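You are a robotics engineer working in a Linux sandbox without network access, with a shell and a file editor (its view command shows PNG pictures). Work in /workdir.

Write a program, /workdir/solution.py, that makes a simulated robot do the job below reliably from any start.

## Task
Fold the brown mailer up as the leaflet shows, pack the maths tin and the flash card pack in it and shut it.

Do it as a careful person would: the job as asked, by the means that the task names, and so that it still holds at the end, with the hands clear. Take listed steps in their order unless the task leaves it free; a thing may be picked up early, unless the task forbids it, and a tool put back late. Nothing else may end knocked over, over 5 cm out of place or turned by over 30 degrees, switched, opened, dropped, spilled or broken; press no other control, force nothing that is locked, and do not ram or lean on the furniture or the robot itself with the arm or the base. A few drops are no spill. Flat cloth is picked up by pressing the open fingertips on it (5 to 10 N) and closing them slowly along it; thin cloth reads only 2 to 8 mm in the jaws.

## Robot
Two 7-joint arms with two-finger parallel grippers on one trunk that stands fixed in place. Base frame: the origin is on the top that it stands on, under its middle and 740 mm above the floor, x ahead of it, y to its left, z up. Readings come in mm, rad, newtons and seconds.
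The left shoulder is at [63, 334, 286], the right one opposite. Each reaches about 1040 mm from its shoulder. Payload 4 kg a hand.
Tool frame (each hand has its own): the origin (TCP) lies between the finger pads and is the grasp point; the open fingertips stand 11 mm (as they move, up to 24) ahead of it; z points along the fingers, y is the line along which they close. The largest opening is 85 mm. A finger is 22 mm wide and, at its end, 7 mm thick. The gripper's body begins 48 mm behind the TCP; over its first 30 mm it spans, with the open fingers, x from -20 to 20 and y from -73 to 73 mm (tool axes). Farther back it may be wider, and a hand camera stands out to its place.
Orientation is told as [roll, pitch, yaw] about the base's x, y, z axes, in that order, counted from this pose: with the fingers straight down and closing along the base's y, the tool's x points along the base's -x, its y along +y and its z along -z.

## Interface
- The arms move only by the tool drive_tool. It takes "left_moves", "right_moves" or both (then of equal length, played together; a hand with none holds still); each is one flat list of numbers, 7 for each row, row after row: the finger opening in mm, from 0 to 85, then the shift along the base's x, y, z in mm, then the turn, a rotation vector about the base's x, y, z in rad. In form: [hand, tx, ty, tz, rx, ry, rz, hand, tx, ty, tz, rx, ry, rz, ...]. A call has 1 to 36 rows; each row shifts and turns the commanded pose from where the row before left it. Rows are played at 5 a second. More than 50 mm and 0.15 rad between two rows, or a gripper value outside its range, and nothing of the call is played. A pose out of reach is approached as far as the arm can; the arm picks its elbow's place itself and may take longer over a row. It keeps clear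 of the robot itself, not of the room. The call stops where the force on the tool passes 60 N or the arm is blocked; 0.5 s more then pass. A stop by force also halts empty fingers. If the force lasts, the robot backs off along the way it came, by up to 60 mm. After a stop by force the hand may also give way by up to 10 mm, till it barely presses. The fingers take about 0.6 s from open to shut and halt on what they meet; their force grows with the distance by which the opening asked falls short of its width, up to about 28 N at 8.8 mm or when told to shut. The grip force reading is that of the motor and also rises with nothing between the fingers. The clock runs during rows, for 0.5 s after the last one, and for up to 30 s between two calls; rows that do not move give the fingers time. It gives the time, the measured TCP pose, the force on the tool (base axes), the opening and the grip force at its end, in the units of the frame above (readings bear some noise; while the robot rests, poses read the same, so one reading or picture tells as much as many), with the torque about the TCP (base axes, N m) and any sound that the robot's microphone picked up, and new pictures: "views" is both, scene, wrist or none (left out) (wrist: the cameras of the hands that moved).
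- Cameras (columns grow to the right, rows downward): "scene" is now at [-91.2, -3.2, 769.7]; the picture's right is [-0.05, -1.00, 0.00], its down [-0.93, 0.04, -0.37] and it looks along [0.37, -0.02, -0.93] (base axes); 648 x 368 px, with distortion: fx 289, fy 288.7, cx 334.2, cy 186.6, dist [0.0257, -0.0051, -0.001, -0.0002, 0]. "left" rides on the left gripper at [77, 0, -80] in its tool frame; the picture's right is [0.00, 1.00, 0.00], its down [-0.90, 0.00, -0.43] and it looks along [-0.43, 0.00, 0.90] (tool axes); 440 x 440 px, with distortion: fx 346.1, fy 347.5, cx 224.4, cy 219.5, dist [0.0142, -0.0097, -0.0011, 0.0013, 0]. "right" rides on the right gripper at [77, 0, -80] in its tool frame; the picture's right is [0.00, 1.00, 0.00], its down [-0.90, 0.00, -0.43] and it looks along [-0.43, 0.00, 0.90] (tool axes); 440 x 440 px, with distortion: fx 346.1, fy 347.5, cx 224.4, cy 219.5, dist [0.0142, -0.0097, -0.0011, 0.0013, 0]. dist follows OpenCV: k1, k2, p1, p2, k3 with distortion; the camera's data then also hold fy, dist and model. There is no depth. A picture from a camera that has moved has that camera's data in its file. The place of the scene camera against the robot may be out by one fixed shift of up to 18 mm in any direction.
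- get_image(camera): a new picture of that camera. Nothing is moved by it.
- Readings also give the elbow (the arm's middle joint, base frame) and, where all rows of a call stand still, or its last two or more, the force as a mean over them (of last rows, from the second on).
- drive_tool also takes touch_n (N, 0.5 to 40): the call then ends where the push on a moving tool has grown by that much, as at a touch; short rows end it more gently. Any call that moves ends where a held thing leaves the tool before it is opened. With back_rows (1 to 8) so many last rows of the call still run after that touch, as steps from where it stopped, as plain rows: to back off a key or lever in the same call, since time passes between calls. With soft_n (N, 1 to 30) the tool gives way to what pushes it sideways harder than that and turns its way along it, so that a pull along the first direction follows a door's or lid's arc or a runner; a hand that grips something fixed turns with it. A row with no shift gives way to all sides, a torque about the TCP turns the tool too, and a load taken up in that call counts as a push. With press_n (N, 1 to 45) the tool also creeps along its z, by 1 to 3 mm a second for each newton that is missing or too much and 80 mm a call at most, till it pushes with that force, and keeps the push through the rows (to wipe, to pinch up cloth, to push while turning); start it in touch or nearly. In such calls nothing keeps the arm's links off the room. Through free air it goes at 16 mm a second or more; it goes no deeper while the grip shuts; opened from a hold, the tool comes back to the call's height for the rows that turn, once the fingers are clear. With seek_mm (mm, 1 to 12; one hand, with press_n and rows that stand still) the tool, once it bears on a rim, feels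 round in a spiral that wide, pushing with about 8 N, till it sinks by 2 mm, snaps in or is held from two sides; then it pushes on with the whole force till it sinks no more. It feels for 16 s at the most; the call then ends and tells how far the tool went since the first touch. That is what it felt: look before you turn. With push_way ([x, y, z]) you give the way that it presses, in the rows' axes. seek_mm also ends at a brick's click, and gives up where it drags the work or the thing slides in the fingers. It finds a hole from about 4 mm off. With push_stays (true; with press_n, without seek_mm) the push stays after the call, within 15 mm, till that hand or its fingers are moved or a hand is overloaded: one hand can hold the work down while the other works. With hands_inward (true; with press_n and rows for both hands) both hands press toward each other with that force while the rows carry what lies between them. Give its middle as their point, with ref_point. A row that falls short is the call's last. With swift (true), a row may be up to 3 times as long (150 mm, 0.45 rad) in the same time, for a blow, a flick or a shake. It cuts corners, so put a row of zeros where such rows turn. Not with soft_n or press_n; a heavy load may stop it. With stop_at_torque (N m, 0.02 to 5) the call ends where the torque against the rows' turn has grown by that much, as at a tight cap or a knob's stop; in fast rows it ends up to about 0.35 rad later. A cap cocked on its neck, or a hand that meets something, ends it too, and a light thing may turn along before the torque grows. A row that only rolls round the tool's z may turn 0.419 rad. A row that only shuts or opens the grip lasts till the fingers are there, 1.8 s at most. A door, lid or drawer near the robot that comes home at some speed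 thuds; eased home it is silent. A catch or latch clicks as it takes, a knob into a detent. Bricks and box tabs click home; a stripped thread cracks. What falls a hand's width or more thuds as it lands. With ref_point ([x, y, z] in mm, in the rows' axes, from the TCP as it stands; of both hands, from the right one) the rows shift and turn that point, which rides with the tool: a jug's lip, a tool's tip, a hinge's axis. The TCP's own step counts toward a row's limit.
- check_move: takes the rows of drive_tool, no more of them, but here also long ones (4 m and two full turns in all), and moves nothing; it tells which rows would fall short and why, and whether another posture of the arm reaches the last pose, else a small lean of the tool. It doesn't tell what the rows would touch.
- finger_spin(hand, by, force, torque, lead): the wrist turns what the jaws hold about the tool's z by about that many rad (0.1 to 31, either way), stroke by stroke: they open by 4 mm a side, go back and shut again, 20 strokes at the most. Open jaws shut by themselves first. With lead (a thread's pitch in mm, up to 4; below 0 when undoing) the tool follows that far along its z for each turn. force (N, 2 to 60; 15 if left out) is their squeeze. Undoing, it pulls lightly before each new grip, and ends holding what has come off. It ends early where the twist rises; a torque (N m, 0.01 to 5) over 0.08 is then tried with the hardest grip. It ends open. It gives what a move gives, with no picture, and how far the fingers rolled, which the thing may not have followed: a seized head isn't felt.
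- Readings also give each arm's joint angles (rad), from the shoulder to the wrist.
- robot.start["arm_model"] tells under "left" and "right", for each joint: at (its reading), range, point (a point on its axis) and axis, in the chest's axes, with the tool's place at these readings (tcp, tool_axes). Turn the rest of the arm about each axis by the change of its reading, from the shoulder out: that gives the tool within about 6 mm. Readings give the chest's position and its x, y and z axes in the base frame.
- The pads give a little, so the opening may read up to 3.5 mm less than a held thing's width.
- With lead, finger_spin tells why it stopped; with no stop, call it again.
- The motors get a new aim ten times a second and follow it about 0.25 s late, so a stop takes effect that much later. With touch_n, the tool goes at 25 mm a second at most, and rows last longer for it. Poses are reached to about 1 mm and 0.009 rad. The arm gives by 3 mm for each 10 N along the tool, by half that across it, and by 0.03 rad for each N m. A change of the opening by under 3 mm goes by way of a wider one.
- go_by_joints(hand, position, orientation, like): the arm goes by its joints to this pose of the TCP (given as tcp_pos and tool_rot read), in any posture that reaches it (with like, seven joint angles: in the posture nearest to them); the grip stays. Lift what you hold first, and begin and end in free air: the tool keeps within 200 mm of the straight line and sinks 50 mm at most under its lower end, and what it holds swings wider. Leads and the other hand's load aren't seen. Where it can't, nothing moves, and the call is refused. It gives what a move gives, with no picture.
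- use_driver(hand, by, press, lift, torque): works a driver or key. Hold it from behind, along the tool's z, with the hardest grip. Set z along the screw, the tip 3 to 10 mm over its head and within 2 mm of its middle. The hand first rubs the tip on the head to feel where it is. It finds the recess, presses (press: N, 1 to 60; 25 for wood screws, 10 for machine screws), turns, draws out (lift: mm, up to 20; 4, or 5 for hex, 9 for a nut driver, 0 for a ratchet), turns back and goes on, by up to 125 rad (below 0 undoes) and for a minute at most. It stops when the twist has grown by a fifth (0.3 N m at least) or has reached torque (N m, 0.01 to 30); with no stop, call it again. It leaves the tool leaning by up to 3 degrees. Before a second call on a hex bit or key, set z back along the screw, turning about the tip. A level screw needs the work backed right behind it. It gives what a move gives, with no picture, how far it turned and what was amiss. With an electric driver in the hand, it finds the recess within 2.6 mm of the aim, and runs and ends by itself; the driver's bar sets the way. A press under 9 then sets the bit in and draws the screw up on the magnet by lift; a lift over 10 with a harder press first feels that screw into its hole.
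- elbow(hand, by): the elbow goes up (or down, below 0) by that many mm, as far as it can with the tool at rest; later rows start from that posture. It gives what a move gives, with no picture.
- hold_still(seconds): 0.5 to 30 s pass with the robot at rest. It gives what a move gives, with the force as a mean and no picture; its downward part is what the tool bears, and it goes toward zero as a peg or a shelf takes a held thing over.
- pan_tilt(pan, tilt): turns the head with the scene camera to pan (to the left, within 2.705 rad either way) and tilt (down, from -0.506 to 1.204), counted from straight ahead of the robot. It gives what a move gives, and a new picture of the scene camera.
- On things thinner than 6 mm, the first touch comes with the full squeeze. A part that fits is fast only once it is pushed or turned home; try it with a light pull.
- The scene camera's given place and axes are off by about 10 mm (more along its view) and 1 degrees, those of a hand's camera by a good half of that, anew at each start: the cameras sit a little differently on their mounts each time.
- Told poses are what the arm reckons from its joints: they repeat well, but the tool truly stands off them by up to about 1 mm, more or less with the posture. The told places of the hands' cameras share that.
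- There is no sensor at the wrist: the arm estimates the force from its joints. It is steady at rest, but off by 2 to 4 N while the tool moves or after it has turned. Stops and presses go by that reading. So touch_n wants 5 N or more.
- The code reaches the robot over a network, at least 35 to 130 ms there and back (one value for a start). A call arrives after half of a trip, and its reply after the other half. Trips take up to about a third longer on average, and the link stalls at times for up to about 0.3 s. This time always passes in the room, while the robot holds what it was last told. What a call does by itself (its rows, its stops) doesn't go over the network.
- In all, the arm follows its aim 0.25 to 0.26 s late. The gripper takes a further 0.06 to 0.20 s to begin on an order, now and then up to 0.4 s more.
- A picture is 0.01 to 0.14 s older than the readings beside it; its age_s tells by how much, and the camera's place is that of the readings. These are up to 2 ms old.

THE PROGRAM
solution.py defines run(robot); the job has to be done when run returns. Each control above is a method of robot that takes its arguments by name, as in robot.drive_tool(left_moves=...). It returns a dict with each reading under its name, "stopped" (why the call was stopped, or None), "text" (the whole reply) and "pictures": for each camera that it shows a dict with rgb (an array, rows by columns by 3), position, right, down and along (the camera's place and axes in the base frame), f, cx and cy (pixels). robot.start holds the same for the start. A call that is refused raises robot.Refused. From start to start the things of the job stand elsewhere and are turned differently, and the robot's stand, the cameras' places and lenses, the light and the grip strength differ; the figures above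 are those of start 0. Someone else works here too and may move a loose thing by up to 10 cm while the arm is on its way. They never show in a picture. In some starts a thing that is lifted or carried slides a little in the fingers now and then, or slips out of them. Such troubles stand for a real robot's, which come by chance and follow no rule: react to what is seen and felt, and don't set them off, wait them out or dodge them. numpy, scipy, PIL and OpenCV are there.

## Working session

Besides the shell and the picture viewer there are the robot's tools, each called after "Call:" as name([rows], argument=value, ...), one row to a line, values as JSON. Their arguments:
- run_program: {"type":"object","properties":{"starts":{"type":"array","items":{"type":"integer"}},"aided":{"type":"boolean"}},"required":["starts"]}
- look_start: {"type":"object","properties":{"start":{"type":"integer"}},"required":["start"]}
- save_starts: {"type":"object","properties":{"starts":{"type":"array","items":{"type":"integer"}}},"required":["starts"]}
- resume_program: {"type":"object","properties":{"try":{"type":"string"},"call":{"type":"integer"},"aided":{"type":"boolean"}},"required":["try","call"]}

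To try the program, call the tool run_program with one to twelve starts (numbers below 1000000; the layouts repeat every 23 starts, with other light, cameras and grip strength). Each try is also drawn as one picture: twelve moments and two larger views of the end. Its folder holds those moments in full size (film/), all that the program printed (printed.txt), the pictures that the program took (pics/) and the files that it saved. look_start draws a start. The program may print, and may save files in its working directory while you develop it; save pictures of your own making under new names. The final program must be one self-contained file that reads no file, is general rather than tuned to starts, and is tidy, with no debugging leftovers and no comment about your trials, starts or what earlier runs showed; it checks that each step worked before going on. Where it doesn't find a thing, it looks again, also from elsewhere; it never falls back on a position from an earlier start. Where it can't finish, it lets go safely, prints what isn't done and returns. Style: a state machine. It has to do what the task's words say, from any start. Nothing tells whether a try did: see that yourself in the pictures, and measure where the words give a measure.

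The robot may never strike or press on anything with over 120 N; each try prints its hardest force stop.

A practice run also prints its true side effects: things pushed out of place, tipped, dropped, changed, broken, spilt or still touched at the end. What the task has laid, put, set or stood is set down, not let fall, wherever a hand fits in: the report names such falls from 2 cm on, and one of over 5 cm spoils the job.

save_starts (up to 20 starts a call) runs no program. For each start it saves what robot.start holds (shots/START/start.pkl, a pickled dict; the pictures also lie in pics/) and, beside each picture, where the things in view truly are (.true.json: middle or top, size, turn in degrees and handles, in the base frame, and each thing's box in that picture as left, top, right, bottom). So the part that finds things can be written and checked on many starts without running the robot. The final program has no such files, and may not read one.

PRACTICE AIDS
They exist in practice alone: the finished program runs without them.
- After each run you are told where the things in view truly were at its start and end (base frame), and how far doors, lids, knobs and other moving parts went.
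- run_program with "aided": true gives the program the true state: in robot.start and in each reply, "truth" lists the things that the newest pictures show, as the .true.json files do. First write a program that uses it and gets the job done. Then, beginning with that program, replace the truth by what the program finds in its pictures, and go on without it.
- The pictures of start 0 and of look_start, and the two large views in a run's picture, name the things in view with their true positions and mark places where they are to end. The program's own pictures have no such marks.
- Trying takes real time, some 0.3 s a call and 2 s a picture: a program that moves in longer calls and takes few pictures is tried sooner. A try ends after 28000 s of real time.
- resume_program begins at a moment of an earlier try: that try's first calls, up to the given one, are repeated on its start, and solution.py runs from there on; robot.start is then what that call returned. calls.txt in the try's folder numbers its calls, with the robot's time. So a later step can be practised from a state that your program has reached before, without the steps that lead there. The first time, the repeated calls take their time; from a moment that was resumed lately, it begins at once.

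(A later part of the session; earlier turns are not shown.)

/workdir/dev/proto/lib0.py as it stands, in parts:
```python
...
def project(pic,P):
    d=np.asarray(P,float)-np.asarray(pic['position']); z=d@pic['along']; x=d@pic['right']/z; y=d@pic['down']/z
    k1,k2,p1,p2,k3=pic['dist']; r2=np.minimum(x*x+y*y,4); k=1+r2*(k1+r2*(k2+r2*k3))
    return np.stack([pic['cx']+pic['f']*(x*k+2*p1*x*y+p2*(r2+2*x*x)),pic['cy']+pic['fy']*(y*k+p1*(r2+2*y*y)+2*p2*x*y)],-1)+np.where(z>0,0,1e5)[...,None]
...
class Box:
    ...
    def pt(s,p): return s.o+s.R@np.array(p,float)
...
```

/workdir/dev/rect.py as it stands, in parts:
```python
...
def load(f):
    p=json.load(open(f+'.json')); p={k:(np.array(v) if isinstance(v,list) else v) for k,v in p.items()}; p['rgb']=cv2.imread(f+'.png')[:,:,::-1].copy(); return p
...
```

```bash
cd /workdir; ls runs | tail -12; ls runs/033*/ runs/033*/pics | head -120; cat runs/033*/log.txt | cut -c1-220; cat dev/rect.py dev/mont.py dev/top.py dev/dry.py
```

```text
028_start16
029_start16
030_start16
031_start16
032_start16
033_start16
034_start16
035_start16
036_start16
037_start16
038_start16
039_start16
runs/033_start16/:
calls.txt
film
film.png
log.txt
pics
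printed.txt
solution.py

runs/033_start16/pics:
000_left.json
000_left.png
000_right.json
000_right.png
000_scene.json
000_scene.png
010_left.json
010_left.png
015_scene.json
015_scene.png
018_scene.json
018_scene.png
020_scene.json
020_scene.png
024_scene.json
024_scene.png
026_scene.json
026_scene.png
029_scene.json
029_scene.png
031_scene.json
031_scene.png
034_scene.json
034_scene.png
037_scene.json
037_scene.png
038_scene.json
038_scene.png
042_scene.json
042_scene.png
044_scene.json
044_scene.png
047_scene.json
047_scene.png
049_scene.json
049_scene.png
053_scene.json
053_scene.png
055_scene.json
055_scene.png
059_scene.json
059_scene.png
061_scene.json
061_scene.png
064_scene.json
064_scene.png
069_scene.json
069_scene.png
071_scene.json
071_scene.png
072_scene.json
072_scene.png
075_scene.json
075_scene.png
079_scene.json
079_scene.png
082_scene.json
082_scene.png
086_scene.json
086_scene.png
088_scene.json
088_scene.png
091_scene.json
091_scene.png
093_scene.json
093_scene.png
096_scene.json
096_scene.png
100_scene.json
100_scene.png
102_scene.json
102_scene.png
103_scene.json
103_scene.png
106_scene.json
106_scene.png
108_scene.json
108_scene.png
109_left.json
109_left.png
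111_scene.json
111_scene.png
112_left.json
112_left.png
114_scene.json
114_scene.png
115_left.json
115_left.png
117_scene.json
117_scene.png
118_left.json
118_left.png
120_scene.json
120_scene.png
121_left.json
121_left.png
123_scene.json
123_scene.png
124_scene.json
124_scene.png
127_scene.json
127_scene.png
128_right.json
128_right.png
130_scene.json
130_scene.png
131_right.json
131_right.png
133_scene.json
133_scene.png
7 pivot ('168,13,2', 11, 0) fw=14 | l e 1,0,0 F 6,-4,0 w 60.5 r e -1,-1,9 F 0,-3,30 w 0.0
11 scooped ('168,13,2', 11, 0) fw=45 | l e -1,-1,1 F 1,-4,0 w 60.5 r e 0,0,-1 F 6,1,3 w 0.0
13 pinched ('167,12,2', 11, 0) fw=90 | l e 0,-2,1 F 2,-3,2 w 2.7 r e 0,0,-1 F 7,0,2 w 0.0
== 0 s_front ends at call 14
15 loc ('267,4,2', 55, 0) fw=90 | l e 0,-2,1 F 2,-2,1 w 2.7 r e 0,0,-1 F 7,0,2 w 0.0
18 under ('265,8,41', 55, 12) bw=3 fw=84 riw=3 rwt=3 | l e 0,0,1 F 2,1,-1 w 2.7 r e 0,-1,-2 F 3,1,0 w 0.0
20 released ('265,5,9', 54, 6) fw=48 | l e 1,0,1 F 2,-3,-1 w 50.0 r e 0,0,-2 F 1,1,0 w 0.0
23 hold ('265,6,2', 54, 0) bw=10 fw=48 l=7 | l e 0,-2,6 F 1,-2,14 w 0.0 r e 0,0,-2 F 2,1,-1 w 0.0
25 90 ('265,6,2', 54, 0) bw=85 fw=48 l=9 | l e 0,-2,6 F 2,-2,14 w 0.0 r e -1,1,-1 F 1,0,1 w 0.0
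28 free ('265,6,2', 54, 0) bw=33 fw=48 | l e 0,-1,1 F 2,-1,-1 w 0.0 r e 0,0,-1 F 3,2,2 w 0.0
30 pinched ('264,5,2', 54, 0) bw=32 fw=90 | l e 0,-1,3 F 4,-2,4 w 2.7 r e 0,0,-1 F 1,3,2 w 0.0
== 1 s_back ends at call 30
31 loc ('264,5,2', 54, 0) bw=32 fw=90 | l e 0,-1,3 F 4,-2,4 w 2.7 r e 0,0,-1 F 1,3,2 w 0.0
34 137 ('265,5,2', 54, 0) bw=135 fw=42 | l e 1,1,3 F 3,4,7 w 3.2 r e -1,0,-1 F 2,-2,4 w 0.0
36 rest ('264,5,2', 54, 0) bw=74 fw=89 | l e 0,-1,3 F 4,-3,9 w 2.7 r e 0,1,-1 F 3,1,2 w 0.0
== 2 s_back2 ends at call 37
38 loc ('263,5,2', 54, 0) bw=72 fw=89 | l e -1,-1,3 F 4,-3,5 w 2.7 r e 0,2,-1 F 5,1,4 w 0.0
40 loc ('250,-10,2', 30, 0) bw=68 fw=90 | l e -2,0,3 F 2,0,10 w 3.2 r e 0,1,0 F 3,2,4 w 0.0
43 ear ('251,-10,2', 30, 0) bw=67 fw=90 lfe=152 | l e -1,0,3 F 2,0,9 w 3.2 r e 0,1,-1 F 4,1,4 w 0.0
45 ear free ('251,-10,2', 30, 0) bw=67 fw=90 lfe=83 | l e -1,0,3 F 2,0,11 w 2.7 r e 0,1,0 F 6,2,4 w 0.0
48 ear ('251,-9,2', 30, 0) bw=66 fw=90 lbe=148 lfe=83 | l e 0,0,2 F 3,-3,5 w 2.7 r e 0,1,-1 F 6,0,5 w 0.0
50 ear free ('251,-10,2', 30, 0) fw=90 lbe=80 lfe=83 | l e 0,0,2 F 1,0,9 w 2.7 r e 0,1,-1 F 5,2,4 w 0.0
53 tilt ('251,-8,28', 30, 9) bw=66 fw=85 lbe=80 lfe=83 rwt=4 | l e 0,0,1 F 3,-2,2 w 2.7 r e 1,1,-1 F 4,2,5 w 0.0
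57 up ('250,-10,2', 30, 0) fw=90 lbe=86 lfe=89 liw=5 low=82 lwt=6 | l e 0,0,3 F 4,-2,6 w 2.7 r e 1,1,-1 F 4,0,3 w 0.0
59 rest ('250,-10,2', 30, 0) bw=66 fw=90 lbe=80 lfe=86 low=39 | l e 0,0,3 F 4,-2,5 w 2.7 r e 0,1,-1 F 6,2,3 w 0.0
== 3 s_right ends at call 59
60 loc ('250,-10,2', 30, 0) bw=66 fw=90 lbe=80 lfe=86 low=39 | l e 0,0,3 F 4,-2,5 w 2.7 r e 0,1,-1 F 6,2,3 w 0.0
63 loc ('241,-1,2', 0, 0) bw=66 fw=89 lbe=80 lfe=85 low=38 | l e -1,0,3 F 0,-1,6 w 3.2 r e 0,1,-2 F 4,1,4 w 40.5
66 swapped ('241,0,2', 0, 0) bw=66 fw=90 lbe=80 lfe=86 low=38 | l e 0,-1,0 F 1,-2,-1 w 40.0 r e 1,2,2 F 5,1,7 w 2.7
== 4 s_swap ends at call 68
69 loc ('255,9,2', -25, 0) bw=66 fw=90 lbe=80 lfe=86 low=38 | l e -1,0,0 F 3,-2,-1 w 0.0 r e 1,1,2 F 4,0,7 w 2.7
72 ear ('255,9,2', -26, 0) bw=66 fw=90 lbe=80 lfe=86 low=38 rfe=153 | l e 0,-1,1 F 1,-2,0 w 0.0 r e 0,0,2 F 4,0,8 w 3.2
74 ear free ('254,9,2', -25, 0) bw=66 fw=90 lbe=80 lfe=86 low=38 rfe=83 | l e 1,0,1 F 1,-3,-2 w 0.0 r e 0,1,2 F 4,0,7 w 2.7
77 ear ('254,9,2', -25, 0) bw=65 fw=90 lbe=80 lfe=86 low=38 rbe=145 | l e 0,0,0 F 2,-3,-1 w 0.0 r e 0,1,2 F 3,1,11 w 2.7
79 ear free ('254,9,2', -25, 0) fw=90 lbe=80 lfe=86 low=38 rbe=79 rfe=83 | l e 1,0,0 F 1,-3,0 w 0.0 r e 0,1,2 F 2,1,7 w 2.7
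82 tilt ('254,9,25', -25, 11) bw=65 fw=82 lbe=80 lfe=83 low=38 rbe=79 rfe=83 | l e 1,0,0 F 2,-2,-1 w 0.0 r e 0,2,-1 F 1,0,4 w 2.7
86 up ('254,10,2', -25, 0) fw=89 lbe=80 lfe=85 low=37 rbe=86 rfe=89 riw=5 row=82 rwt=6 | l e 1,0,0 F 1,-2,-1 w 0.0 r e 0,2,2 F 2,0,11 w 2.7
88 rest ('254,10,2', -25, 0) bw=65 fw=90 lbe=80 lfe=85 low=37 rbe=79 rfe=86 row=39 | l e 1,-1,-1 F 2,-3,-1 w 0.0 r e 0,2,2 F 2,1,11 w 2.7
== 5 s_left ends at call 88
89 loc ('254,10,2', -25, 0) bw=65 fw=90 lbe=80 lfe=85 low=37 rbe=79 rfe=86 row=39 | l e 1,-1,-1 F 2,-3,-1 w 0.0 r e 0,2,2 F 2,1,11 w 2.7
92 loc ('231,-9,2', 14, 0) fw=89 lbe=80 lfe=85 low=37 rbe=78 rfe=85 row=38 | l e 0,-1,0 F 4,-1,0 w 84.8 r e 0,1,2 F 2,0,10 w 3.2
95 above ('231,-9,2', 14, 0) bw=65 fw=89 lbe=80 lfe=85 low=37 rbe=78 rfe=85 row=38 | l e 0,-2,0 F 2,-1,0 w 84.8 r e 0,1,2 F 1,1,8 w 3.2
98 66 ('231,-9,2', 14, 0) fw=89 lbe=80 lfe=85 low=37 rbe=78 rfe=85 row=38 | l e 0,-2,1 F 2,-1,3 w 85.6 r e 0,1,2 F 2,0,10 w 3.2
101 63 ('230,-9,2', 15, 0) fw=89 lbe=80 lfe=85 low=37 rbe=78 rfe=85 row=38 | l e 0,-2,1 F 1,-1,3 w 85.6 r e 0,2,2 F 2,0,10 w 2.7
104 58 ('230,-9,2', 15, 0) bw=83 fw=89 lfe=85 low=37 rbe=79 rfe=85 row=38 | l e 0,-2,2 F 1,-1,6 w 86.4 r e 0,2,2 F 1,1,11 w 2.7
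107 54 ('230,-9,2', 15, 0) bw=85 fw=90 lfe=86 low=37 rbe=79 rfe=86 row=35 | l e 1,-2,4 F 5,1,12 w 87.5 r e -1,2,2 F 1,2,11 w 2.7
109 held ('230,-9,2', 15, 0) bw=86 fw=90 rbe=79 rfe=86 row=35 | l e 1,-2,4 F 4,1,11 w 87.5 r e 0,1,-1 F 5,1,2 w 50.0
== 6 s_press ends at call 109
110 loc ('230,-9,2', 15, 0) bw=86 fw=90 rbe=79 rfe=86 row=35 | l e 1,-2,4 F 4,1,11 w 87.5 r e 0,1,-1 F 5,1,2 w 50.0
114 up ('230,-10,3', 15, 1) bw=86 fw=91 lfe=90 liw=4 low=87 lwt=4 rbe=80 rfe=87 row=35 | l e 1,-2,4 F 4,1,10 w 87.5 r e 0,2,-1 F 4,2,2 w 50.0
117 104 ('230,-10,2', 15, 0) fw=91 lfe=90 liw=12 low=90 lwt=14 rbe=80 rfe=87 row=35 | l e 1,-2,4 F 4,0,9 w 87.5 r e 0,1,-1 F 6,0,3 w 50.0
120 90 ('230,-10,2', 15, 0) fw=91 lfe=90 liw=13 low=90 lwt=42 rbe=80 rfe=87 row=35 | l e 1,-3,4 F 4,0,9 w 87.5 r e 0,2,-1 F 4,0,4 w 50.0
123 68 ('230,-10,2', 15, 0) fw=91 lfe=90 liw=11 low=90 lwt=77 rbe=80 rfe=87 row=34 | l e 1,-3,4 F 4,0,9 w 87.5 r e 0,2,0 F 5,-1,5 w 48.3
126 52 ('230,-10,2', 15, 0) fw=91 lfe=90 liw=13 low=90 lwt=98 rbe=80 rfe=87 row=34 | l e 1,-3,4 F 4,0,8 w 87.5 r e 0,2,0 F 5,0,5 w 42.9
129 36 ('230,-10,2', 15, 0) fw=91 lfe=90 liw=39 low=90 lwt=99 rbe=80 rfe=87 row=34 | l e 1,-3,4 F 4,0,8 w 87.5 r e 0,2,0 F 5,3,6 w 34.0
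130  t=206.2 r p [ 255.5 -102.8   49.8] err [-0.   1.5  2. ] 0.4d F [5.6 2.2 4.9] w 25.7 q [ 0.9  0.5  0.   2.3 -0.1  0.3 -0.5] stopped in row 2 (right hand): the held thing left the tool; the commanded pose is now the m
130    >> ['stopped in row 2 (right hand): the held thing left the tool; the commanded pose is now the measured one']
from lib0 import *
import json
def load(f):
    p=json.load(open(f+'.json')); p={k:(np.array(v) if isinstance(v,list) else v) for k,v in p.items()}; p['rgb']=cv2.imread(f+'.png')[:,:,::-1].copy(); return p
if __name__=='__main__':
    k=3.; U,V=np.meshgrid(np.arange(140,-335,-1/k),np.arange(255,-20,-1/k),indexing='ij'); a=np.radians(-12)
    P=np.stack([196+U*np.cos(a)-V*np.sin(a),-13+U*np.sin(a)+V*np.cos(a),0*U+3],-1); ims=[]
    for n in ('003','011'):
        p=load(f'/workdir/runs/005_start4/pics/{n}_right'); uv=project(p,P).astype('f4')
        im=cv2.remap(p['rgb'],uv[...,0],uv[...,1],2)[:,:,::-1].copy(); o=im.copy()
        for u in range(-320,140,20): cv2.line(o,(0,int((140-u)*k)),(900,int((140-u)*k)),(255,0,0)); cv2.putText(im,str(u),(0,int((140-u)*k)),0,.4,(0,0,0))
        for v in range(0,255,20): cv2.line(o,(int((255-v)*k),0),(int((255-v)*k),1500),(255,0,0)); cv2.putText(im,str(v),(int((255-v)*k),10),0,.4,(0,0,255))
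        ims.append(cv2.addWeighted(im,.8,o,.2,0))
    cv2.imwrite('/workdir/pics/a.png',np.hstack(ims))
import sys,cv2,numpy as np,os
# mont.py cols scale gain files...
cols=int(sys.argv[1]); sc=float(sys.argv[2]); g=float(sys.argv[3]); ims=[]
for f in sys.argv[4:]:
    im=cv2.imread(f); im=np.clip(im*g,0,255).astype('uint8'); im=cv2.resize(im,None,fx=sc,fy=sc,interpolation=cv2.INTER_CUBIC if sc>1 else cv2.INTER_AREA)
    cv2.putText(im,os.path.basename(f)[:-4],(4,16),0,0.5,(0,255,255),1); ims.append(im)
h=max(i.shape[0] for i in ims); w=max(i.shape[1] for i in ims)
out=np.zeros((h*-(-len(ims)//cols),w*cols,3),'uint8')
for k,i in enumerate(ims): out[k//cols*h:k//cols*h+i.shape[0],k%cols*w:k%cols*w+i.shape[1]]=i
cv2.imwrite('/workdir/pics/a.png',out)
from lib0 import *
ims=[]
X,Y=np.meshgrid(np.arange(500,-300,-3.),np.arange(650,-650,-3.),indexing='ij')
for s in range(23):
    p=pickle.load(open(f'/workdir/shots/{s}/start.pkl','rb'))['pictures']['scene']
    uv=project(p,np.stack([X,Y,0*X],-1)).astype('f4')
    im=np.clip(cv2.remap(p['rgb'],uv[...,0],uv[...,1],1)[:,:,::-1]*1.5,0,255).astype('uint8').copy()
    for x in (0,300,400): cv2.line(im,(0,(500-x)//3),(500,(500-x)//3),(0,0,200))
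    cv2.putText(im,str(s),(5,20),0,0.7,(0,255,255),2); ims.append(im)
ims.append(im*0)
cv2.imwrite('/workdir/pics/a.png',np.vstack([np.hstack(ims[4*i:4*i+4]) for i in range(6)]))
import sys,os,pickle; os.chdir('/tmp'); sys.path.insert(0,'/workdir')
if os.path.exists('log.txt'): os.remove('log.txt')
import solution as S, numpy as np
class Fake:
    def __init__(s): s.start=pickle.load(open('/workdir/shots/16/start.pkl','rb')); s.r=dict(s.start,text='clock',stopped=None); s.dry=True
    def drive_tool(s,**k):
        for h in ('left','right'):
            for r in np.reshape(k.get(h+'_moves',[]),(-1,7)):
                s.r[h+'_tcp_pos']=np.array(s.r[h+'_tcp_pos'])+r[1:4]; s.r[h+'_tool_rot']=S.rpy_of(S.Rot.from_rotvec(r[4:]).as_matrix()@S.rot_of(s.r[h+'_tool_rot'])); s.r[h+'_width']=r[0]
        return dict(s.r)
    def get_image(s,camera): return dict(s.r)
    def hold_still(s,seconds): return dict(s.r)
S.DRY=True; S.run(Fake()); print(''.join(l for l in open('log.txt') if '!!' in l or '==' in l))
```

View /workdir/start0/pics/000_scene.png

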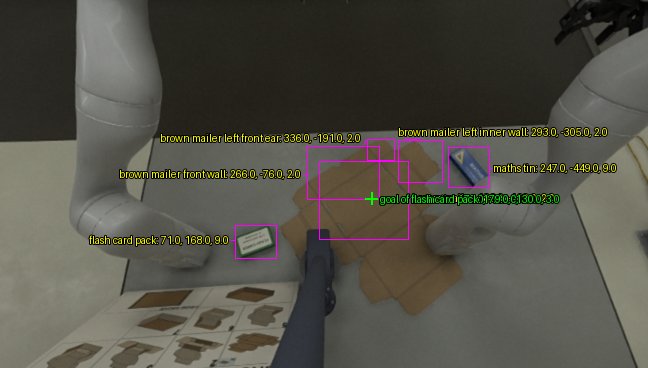

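```bash
cd /workdir; R=runs/033_start16/pics; python3 dev/mont.py 3 1 1.4 $R/000_scene.png $R/015_scene.png $R/020_scene.png $R/034_scene.png $R/049_scene.png $R/075_scene.png $R/106_scene.png $R/123_scene.png $R/133_scene.png; ls runs/03[5-9]*/pics | tr '\n' ' ' | sed 's/[0-9]*_[a-z]*.json //g'; cat $R/015_scene.json; cat shots/16/pics/*scene.true.json | head -c 2500
```

```text
runs/035_start16/pics: 133_scene.png 134_scene.png 139_scene.png 141_scene.png 143_scene.png 145_scene.png 147_scene.png 149_scene.png 151_scene.png 152_scene.png 155_scene.png 157_scene.png 161_scene.png 163_scene.png 165_scene.png 167_scene.png 169_scene.png 171_scene.png 173_scene.png 175_scene.png 176_left.png 177_right.png  runs/036_start16/pics: 180_right.png 181_scene.png 183_scene.png 185_scene.png 187_scene.png 189_scene.png 191_scene.png 193_scene.png 195_scene.png 197_scene.png 198_right.png  runs/037_start16/pics: 200_right.png 201_scene.png 204_scene.png 206_scene.png 208_scene.png 210_scene.png 213_scene.png 215_scene.png 217_scene.png 219_scene.png 221_scene.png 223_scene.png 225_scene.png 227_scene.png 229_scene.png 231_scene.png 233_scene.png 235_scene.png 237_scene.png 238_right.png 240_scene.png 242_scene.png 244_scene.png 246_scene.png 248_scene.png 250_scene.png 252_scene.png 254_scene.png 256_scene.png 258_scene.png 260_scene.png 262_scene.png 263_left.png 264_scene.png 267_scene.png 269_scene.png 271_scene.png 273_scene.png 275_scene.png 276_left.png 277_scene.png 279_scene.png 280_left.png 282_scene.png 283_left.png 286_scene.png 287_left.png 289_scene.png 290_left.png 292_scene.png 293_left.png 295_scene.png 296_left.png 298_scene.png 299_left.png 301_scene.png 302_left.png 304_scene.png 305_left.png 307_scene.png 308_left.png 310_scene.png 311_left.png 313_scene.png 314_left.png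 315_right.png  runs/038_start16/pics: 270_left.png 271_scene.png 274_scene.png 276_scene.png 279_scene.png 281_scene.png 282_left.png 283_scene.png 285_scene.png 286_left.png 288_scene.png 289_left.png 292_scene.png 293_left.png 295_scene.png 296_left.png 298_scene.png 299_left.png 301_scene.png 302_left.png 304_scene.png 305_left.png  runs/039_start16/pics: 284_left.png 285_scene.png 287_scene.png 290_scene.png 292_scene.png 294_scene.png 296_scene.png 298_scene.png 300_scene.png 302_scene.png 304_scene.png 306_scene.png 307_right.png 310_scene.png 313_scene.png 316_scene.png {"position": [-90.0, -4.6, 770.7], "right": [-0.0654, -0.9979, 0.0], "down": [-0.922, 0.0604, -0.3825], "along": [0.3817, -0.025, -0.9239], "f": 271.2, "cx": 334.2, "cy": 186.6, "fy": 270.9, "dist": [0.0257, -0.0051, -0.001, -0.0002, 0], "model": "radial", "age_s": 0.034}{"time_s": 0.0, "things": [{"name": "brown mailer", "centre": [171.0, 14.0, 2.0], "size": [216.0, 133.0, 3.0], "yaw": 100.0, "tilt": 0, "foot_top_z": [0.0, 3.0], "box": [287, 179, 369, 237]}, {"name": "maths tin", "centre": [202.0, -367.0, 9.0], "size": [150.0, 54.0, 17.0], "yaw": -158.0, "tilt": 0, "foot_top_z": [0.0, 17.0], "box": [433, 165, 471, 211]}, {"name": "brown mailer inside", "top": [167.0, 13.0, 3.0], "size": [172.0, 106.0], "yaw": 100.0}, {"name": "flash card pack", "centre": [217.0, 353.0, 9.0], "size": [90.0, 56.0, 18.0], "yaw": 176.0, "tilt": 0, "foot_top_z": [0.0, 18.0], "box": [198, 183, 225, 213]}, {"name": "brown mailer left front ear", "centre": [290.0, -103.0, 2.0], "handles": [[290.0, -128.0, 2.0]], "moves": "turns", "axis": [-0.99, -0.17, 0.0], "pivot": [286.0, -73.0, 2.0], "now": -0.0, "shut_open": [90.0, 0.0], "box": [351, 161, 375, 178]}, {"name": "brown mailer left inner wall", "centre": [207.0, -192.0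, 2.0], "handles": [[211.0, -215.0, 2.0]], "moves": "turns", "axis": [-0.99, -0.17, 0.0], "pivot": [202.0, -162.0, 2.0], "now": 0.0, "shut_open": [90.0, 0.0], "box": [379, 172, 411, 214]}, {"name": "brown mailer left wall top", "centre": [201.0, -159.0, 2.0], "moves": "turns", "axis": [-0.99, -0.17, 0.0], "pivot": [200.0, -155.0, 2.0], "now": 0.0, "shut_open": [90.0, 0.0], "box": [377, 175, 392, 214]}, {"name": "brown mailer front wall", "centre": [268.0, 30.0, 2.0], "moves": "turns", "axis": [0.17, -0.99, 0.0], "pivot": [237.0, 25.0, 2.0], "now": 0.0, "shut_open": [90.0, 0.0], "box": [285, 161, 356, 194]}, {"name": "brown mailer left outer wall", "centre": [195.0, -124.0, 2.0], "moves": "turns", "axis": [-0.99, -0.17, 0.0], "pivot": [190.0, -93.0, 2.0], "now": 0.0, "shut_open": [90.0, 0.0], "box": [357, 174, 390, 221]}, {"name": "brown mailer right front ear", "centre": [244.0, 163.0, 2.0], "handles": [[235.0, 187.0, 2.0]], "moves": "turns", "axis": [0.99, 0.17, 0.0], "pivot": [251.0, 134.0, 2.0], "now": -0.0, "shut_open": [90.0, 0.0], "box": [266, 176, 288, 197]}, {"name": "brown mailer right outer wall", "centre": [147.0, 152.0, 2.0], "moves": "turns", "axis": [0.99, 0.17, 0.0], "pivot": [153.0, 120.0, 2.0], "now": 0.0, "shut_open": [90.0, 0.0], "box": [266, 194, 294, 243]}, {"name": "brown mailer right wall top", "centre": [141.0, 186.0, 2.0], "moves": "turns", "axis": [0.99, 0.17, 0.0], "pivot": [142.0, 182.0, 2.0], "now": 0.0, "shut_open": [90.0, 0.0], "box": [264, 200, 272, 242]}, {"name": "brown mailer left back ear", "cent
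```

View /workdir/pics/a.png

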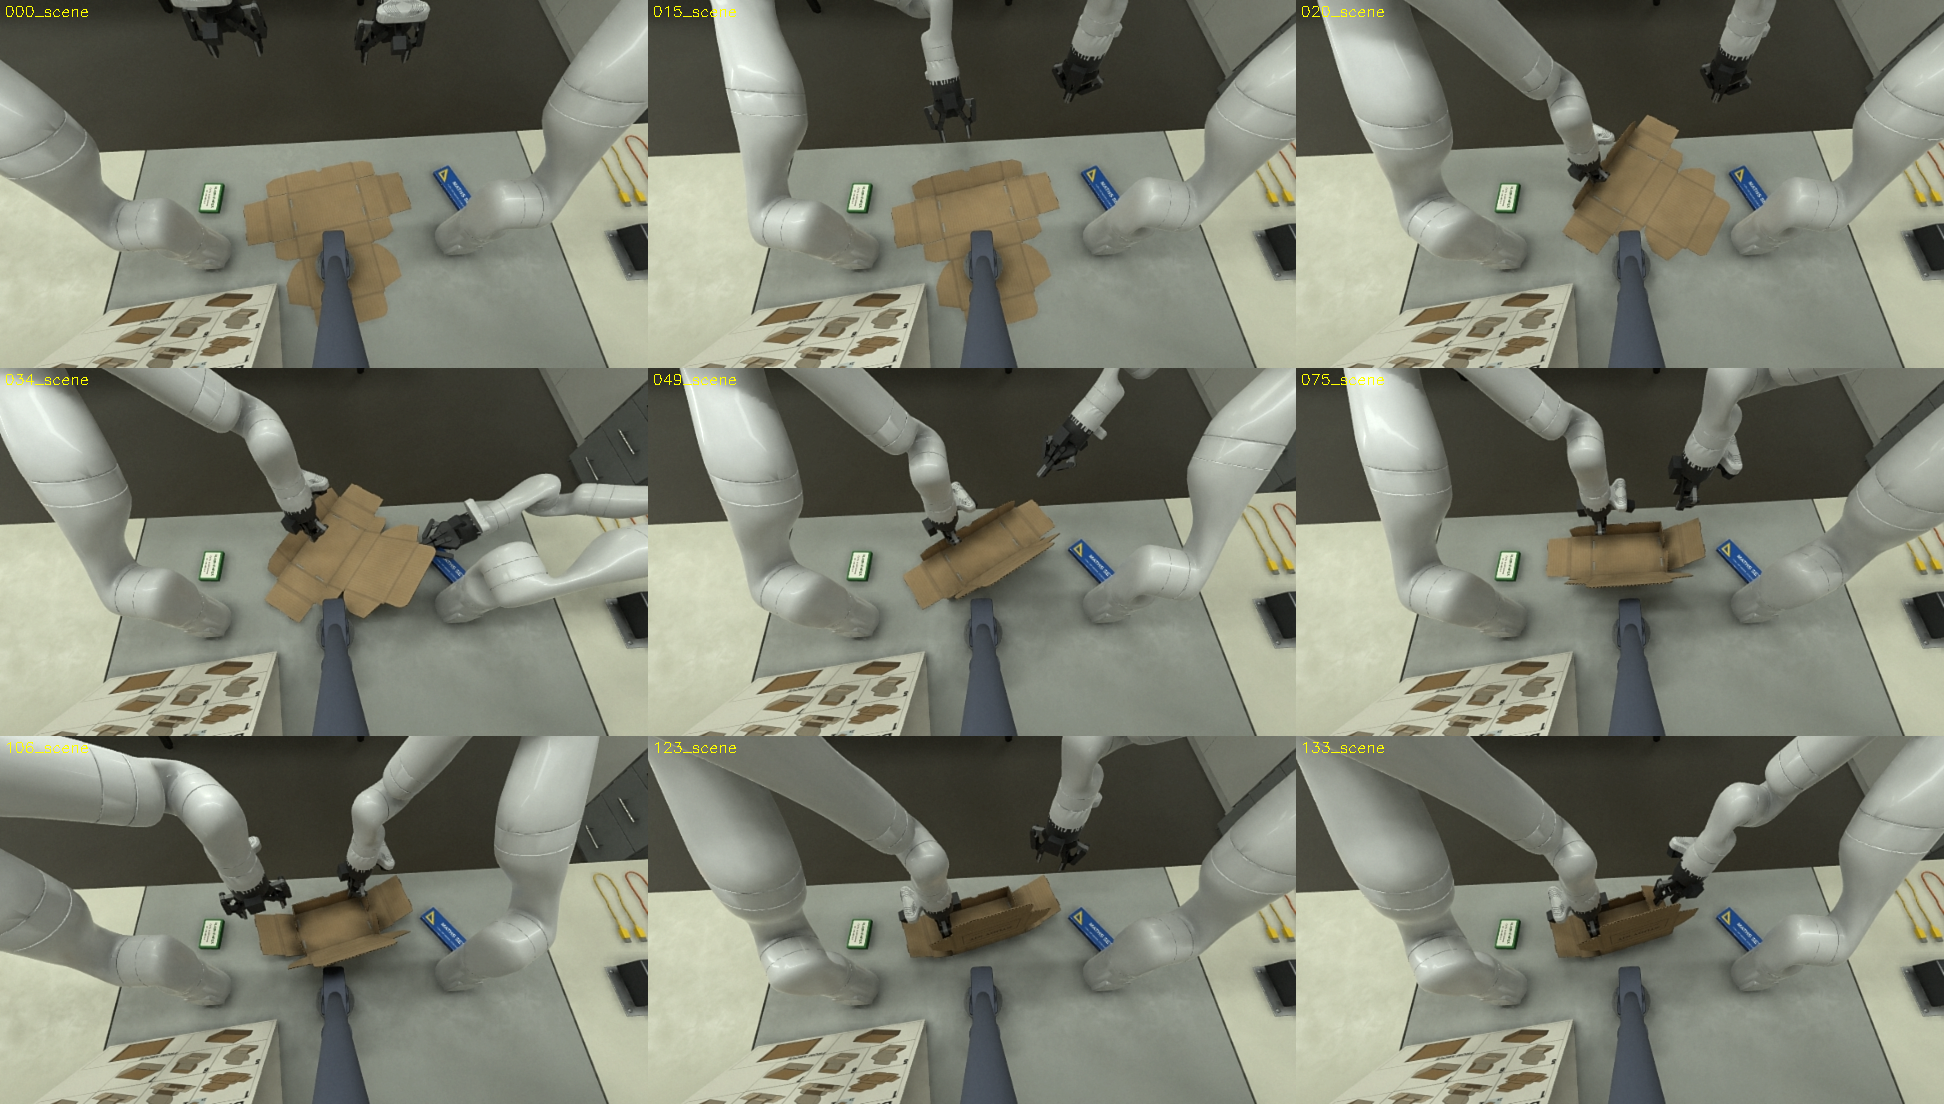

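```bash
cd /workdir/dev; cat > t.py <<'E'
from rect import *
import glob
for s in range(23):
    st=pickle.load(open(f'../shots/{s}/start.pkl','rb')); T={}
    for f in glob.glob(f'../shots/{s}/pics/*.true.json'):
        for t in json.load(open(f))['things']: T[t['name']]=t
    p=st['pictures']['scene']; m=T['brown mailer']; B=Box(*m['centre'][:2],m['yaw']-90)
    def col(P,r=3):
        u,v=project(p,P).round().astype(int); return p['rgb'][v-r:v+r+1,u-r:u+r+1].reshape(-1,3).astype(float)
    c=col(B.pt([20,0,3])); mat=col([-150,-150,0]); fl=col([700,0,0])
    g=lambda n:(T[n]['size'][:1],T[n]['centre'][:2],T[n]['yaw']) if n in T else None
    print(s,m['size'][0],'card',c.mean(0).round(),(c[:,0]-c[:,2]).std().round(1),'mat',mat.mean(0).round(),'floor',fl.mean(0).round(),g('maths tin'),g('flash card pack'),np.array(st['left_tcp_pos']).round(),np.array(st['right_tcp_pos']).round(),st['head pan, tilt'])
print([j['range'] for j in st['arm_model']['left']['joints']] if 'joints' in st['arm_model']['left'] else st['arm_model']['left'])
E
python3 t.py | sed 's/\.0\b//g; s/\. / /g'; ls ../runs/00[1-6]*/pics | grep png | tr '\n' ' '
```

```text
0 216 card [96 80 57.] 0.7 mat [88 89 83.] floor [36 34 27.] ([150], [247, -449], -152) ([90], [71, 168], 109) [542 -39 326.] [ 430 -597  292.] [-0.047, 1.192]
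1 216 card [100  84  61.] 0.7 mat [88 90 84.] floor [42 40 33.] ([150], [261, -404], -168) ([90], [247, 367], 128) [449  97 275.] [ 470 -273  300.] [0.021, 1.201]
2 216 card [133 115  84.] 0.9 mat [107 111 103.] floor [53 52 44.] ([150], [133, -154], 113) ([90], [221, 508], 16) [394 451 337.] [375  32 310.] [0.29, 1.171]
3 216 card [113  94  63.] 1.3 mat [54 56 56.] floor [42 39 30.] ([150], [205, -326], -59) ([90], [205, 343], 14) [443 317 314.] [535 -98 237.] [0.202, 1.201]
4 216 card [126 105  70.] 1.1 mat [106 108  93.] floor [48 45 34.] ([150], [194, -336], -101) ([90], [193, 400], -164) [473 267 322.] [ 500 -212  299.] [-0.194, 1.201]
5 216 card [114  93  63.] 0.8 mat [nan nan nan] floor [43 40 31.] ([150], [249, -200], -146) ([90], [255, 473], -67) [470 490 269.] [375 -25 329.] [0.265, 1.063]
6 216 card [110  88  59.] 1.5 mat [99 96 83.] floor [41 37 27.] ([150], [217, -380], 85) ([90], [216, 397], -144) [477 261 284.] [ 446 -112  239.] [-0.192, 1.157]
7 216 card [117 101  71.] 0.7 mat [105 109  99.] floor [41 40 32.] ([150], [240, -347], 147) ([90], [207, 407], -49) [460 290 283.] [ 500 -214  288.] [0.007, 1.201]
8 216 card [119  96  61.] 1.2 mat [103 100  83.] floor [49 44 32.] ([150], [307, -410], 103) ([90], [168, 232], 145) [459  16 232.] [ 375 -265  334.] [-0.379, 1.098]
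9 216 card [109  88  58.] 0.7 mat [97 78 51.] floor [39 35 27.] ([150], [177, -522], 64) ([90], [74, 208], -142) [540 -59 308.] [  62 -677  334.] [-0.244, 1.25]
10 216 card [109  95  66.] 1.4 mat [105 110  99.] floor [32 32 26.] ([150], [7, -119], 150) ([90], [218, 460], -151) [495 554 240.] [376   5 263.] [0.147, 1.251]
11 216 card [107  92  63.] 1.4 mat [ 97 102  90.] floor [35 35 27.] ([150], [235, -346], 144) ([90], [189, 441], -34) [188 782 249.] [456 -55 277.] [0.119, 1.222]
12 216 card [111  98  68.] 0.8 mat [53 58 61.] floor [70 72 66.] ([150], [68, -205], 10) ([90], [339, 395], 94) [434 412 297.] [376  -1 231.] [0.461, 1.201]
13 216 card [112  89  57.] 1.1 mat [104  98  82.] floor [131 124 108.] ([150], [118, -191], -135) ([90], [313, 550], -28) [400 484 288.] [373  46 244.] [0.206, 1.108]
14 216 card [104  90  61.] 1.1 mat [50 55 60.] floor [43 42 33.] ([150], [174, -182], -56) ([90], [229, 561], 25) [209 782 282.] [374  43 289.] [0.583, 1.201]
15 216 card [116  92  60.] 1.1 mat [80 78 68.] floor [41 37 27.] ([150], [150, -188], 54) ([90], [174, 518], -172) [ 62 677 335.] [453  79 302.] [0.236, 1.185]
16 216 card [103  89  63.] 0.7 mat [100 105  96.] floor [37 36 29.] ([150], [202, -367], -158) ([90], [217, 353], 176) [421 185 338.] [ 437 -143  287.] [-0.066, 1.178]
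17 216 card [115  93  59.] 0.7 mat [99 97 81.] floor [27 25 19.] ([150], [172, -207], -49) ([90], [20, 466], 25) [415 627 303.] [372  57 279.] [0.473, 1.112]
18 216 card [115  94  64.] 1 mat [54 56 60.] floor [38 35 28.] ([150], [93, -162], 15) ([90], [203, 611], -95) [167 662 319.] [376  27 243.] [0.393, 1.241]
19 216 card [118  95  62.] 0.7 mat [94 91 77.] floor [28 26 20.] ([150], [40, -178], -178) ([90], [227, 430], 7) [536 565 236.] [372  54 292.] [0.304, 1.227]
20 216 card [103  83  53.] 1 mat [98 95 79.] floor [44 40 28.] ([150], [195, -356], -128) ([90], [234, 364], 91) [432 159 331.] [ 487 -242  234.] [-0.307, 1.201]
21 216 card [97 81 52.] 1.5 mat [94 97 83.] floor [38 36 27.] ([150], [250, -328], 180) ([90], [307, 299], 122) [431 159 320.] [ 549 -307  247.] [-0.316, 1.201]
22 216 card [128 110  80.] 2.3 mat [101 105  99.] floor [51 49 41.] ([150], [179, -219], 36) ([90], [201, 528], -179) [ 64 802 244.] [370  67 338.] [0.368, 1.208]
{'at': [-1.37951, 0.43965, 0.27838, 1.51023, -0.12497, 1.20759, -1.46573], 'range': [[-3.05433, 3.05433], [-2.19911, 2.19911], [-3.05433, 3.05433], [0.03491, 2.53073], [-3.05433, 3.05433], [-2.04204, 2.04204], [-3.05433, 3.05433]], 'point': [[60, 330, -128.3], [54.7, 331, 0], [65.5, 420.1, 190.4], [88.8, 508.5, 380], [74.4, 702.7, 305.6], [64.1, 801.2, 268.1], [64.2, 801.5, 100.6]], 'axis': [[0, 0, -1], [-0.9818, 0.1901, 0], [0.0809, 0.4179, 0.9049], [-0.9912, -0.0614, 0.117], [-0.0994, 0.9301, -0.3537], [-0.9944, -0.1061, 0.0004], [-0.0006, 0.0015, -1]], 'slides': [False, False, False, False, False, False, False], 'tcp': [64.1, 801.7, -41.4], 'tool_axes': [[-1, -0.0012, 0.0006], [-0.0012, 1, 0.0015], [-0.0006, 0.0015, -1]]}
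000_left.png 000_right.png 000_scene.png 000_left.png 000_right.png 000_scene.png 005_right.png 007_right.png 009_right.png 012_right.png 000_left.png 000_right.png 000_scene.png 003_right.png 004_scene.png 006_right.png 008_right.png 011_right.png 014_right.png 040_scene.png 042_scene.png 000_left.png 000_right.png 000_scene.png 024_right.png 025_scene.png 027_right.png 029_right.png 030_scene.png /workdir/dev/t.py:12: RuntimeWarning: Mean of empty slice.
  print(s,m['size'][0],'card',c.mean(0).round(),(c[:,0]-c[:,2]).std().round(1),'mat',mat.mean(0).round(),'floor',fl.mean(0).round(),g('maths tin'),g('flash card pack'),np.array(st['left_tcp_pos']).round(),np.array(st['right_tcp_pos']).round(),st['head pan, tilt'])
numpy/_core/_methods.py:136: RuntimeWarning: invalid value encountered in divide
  ret = um.true_divide(
```

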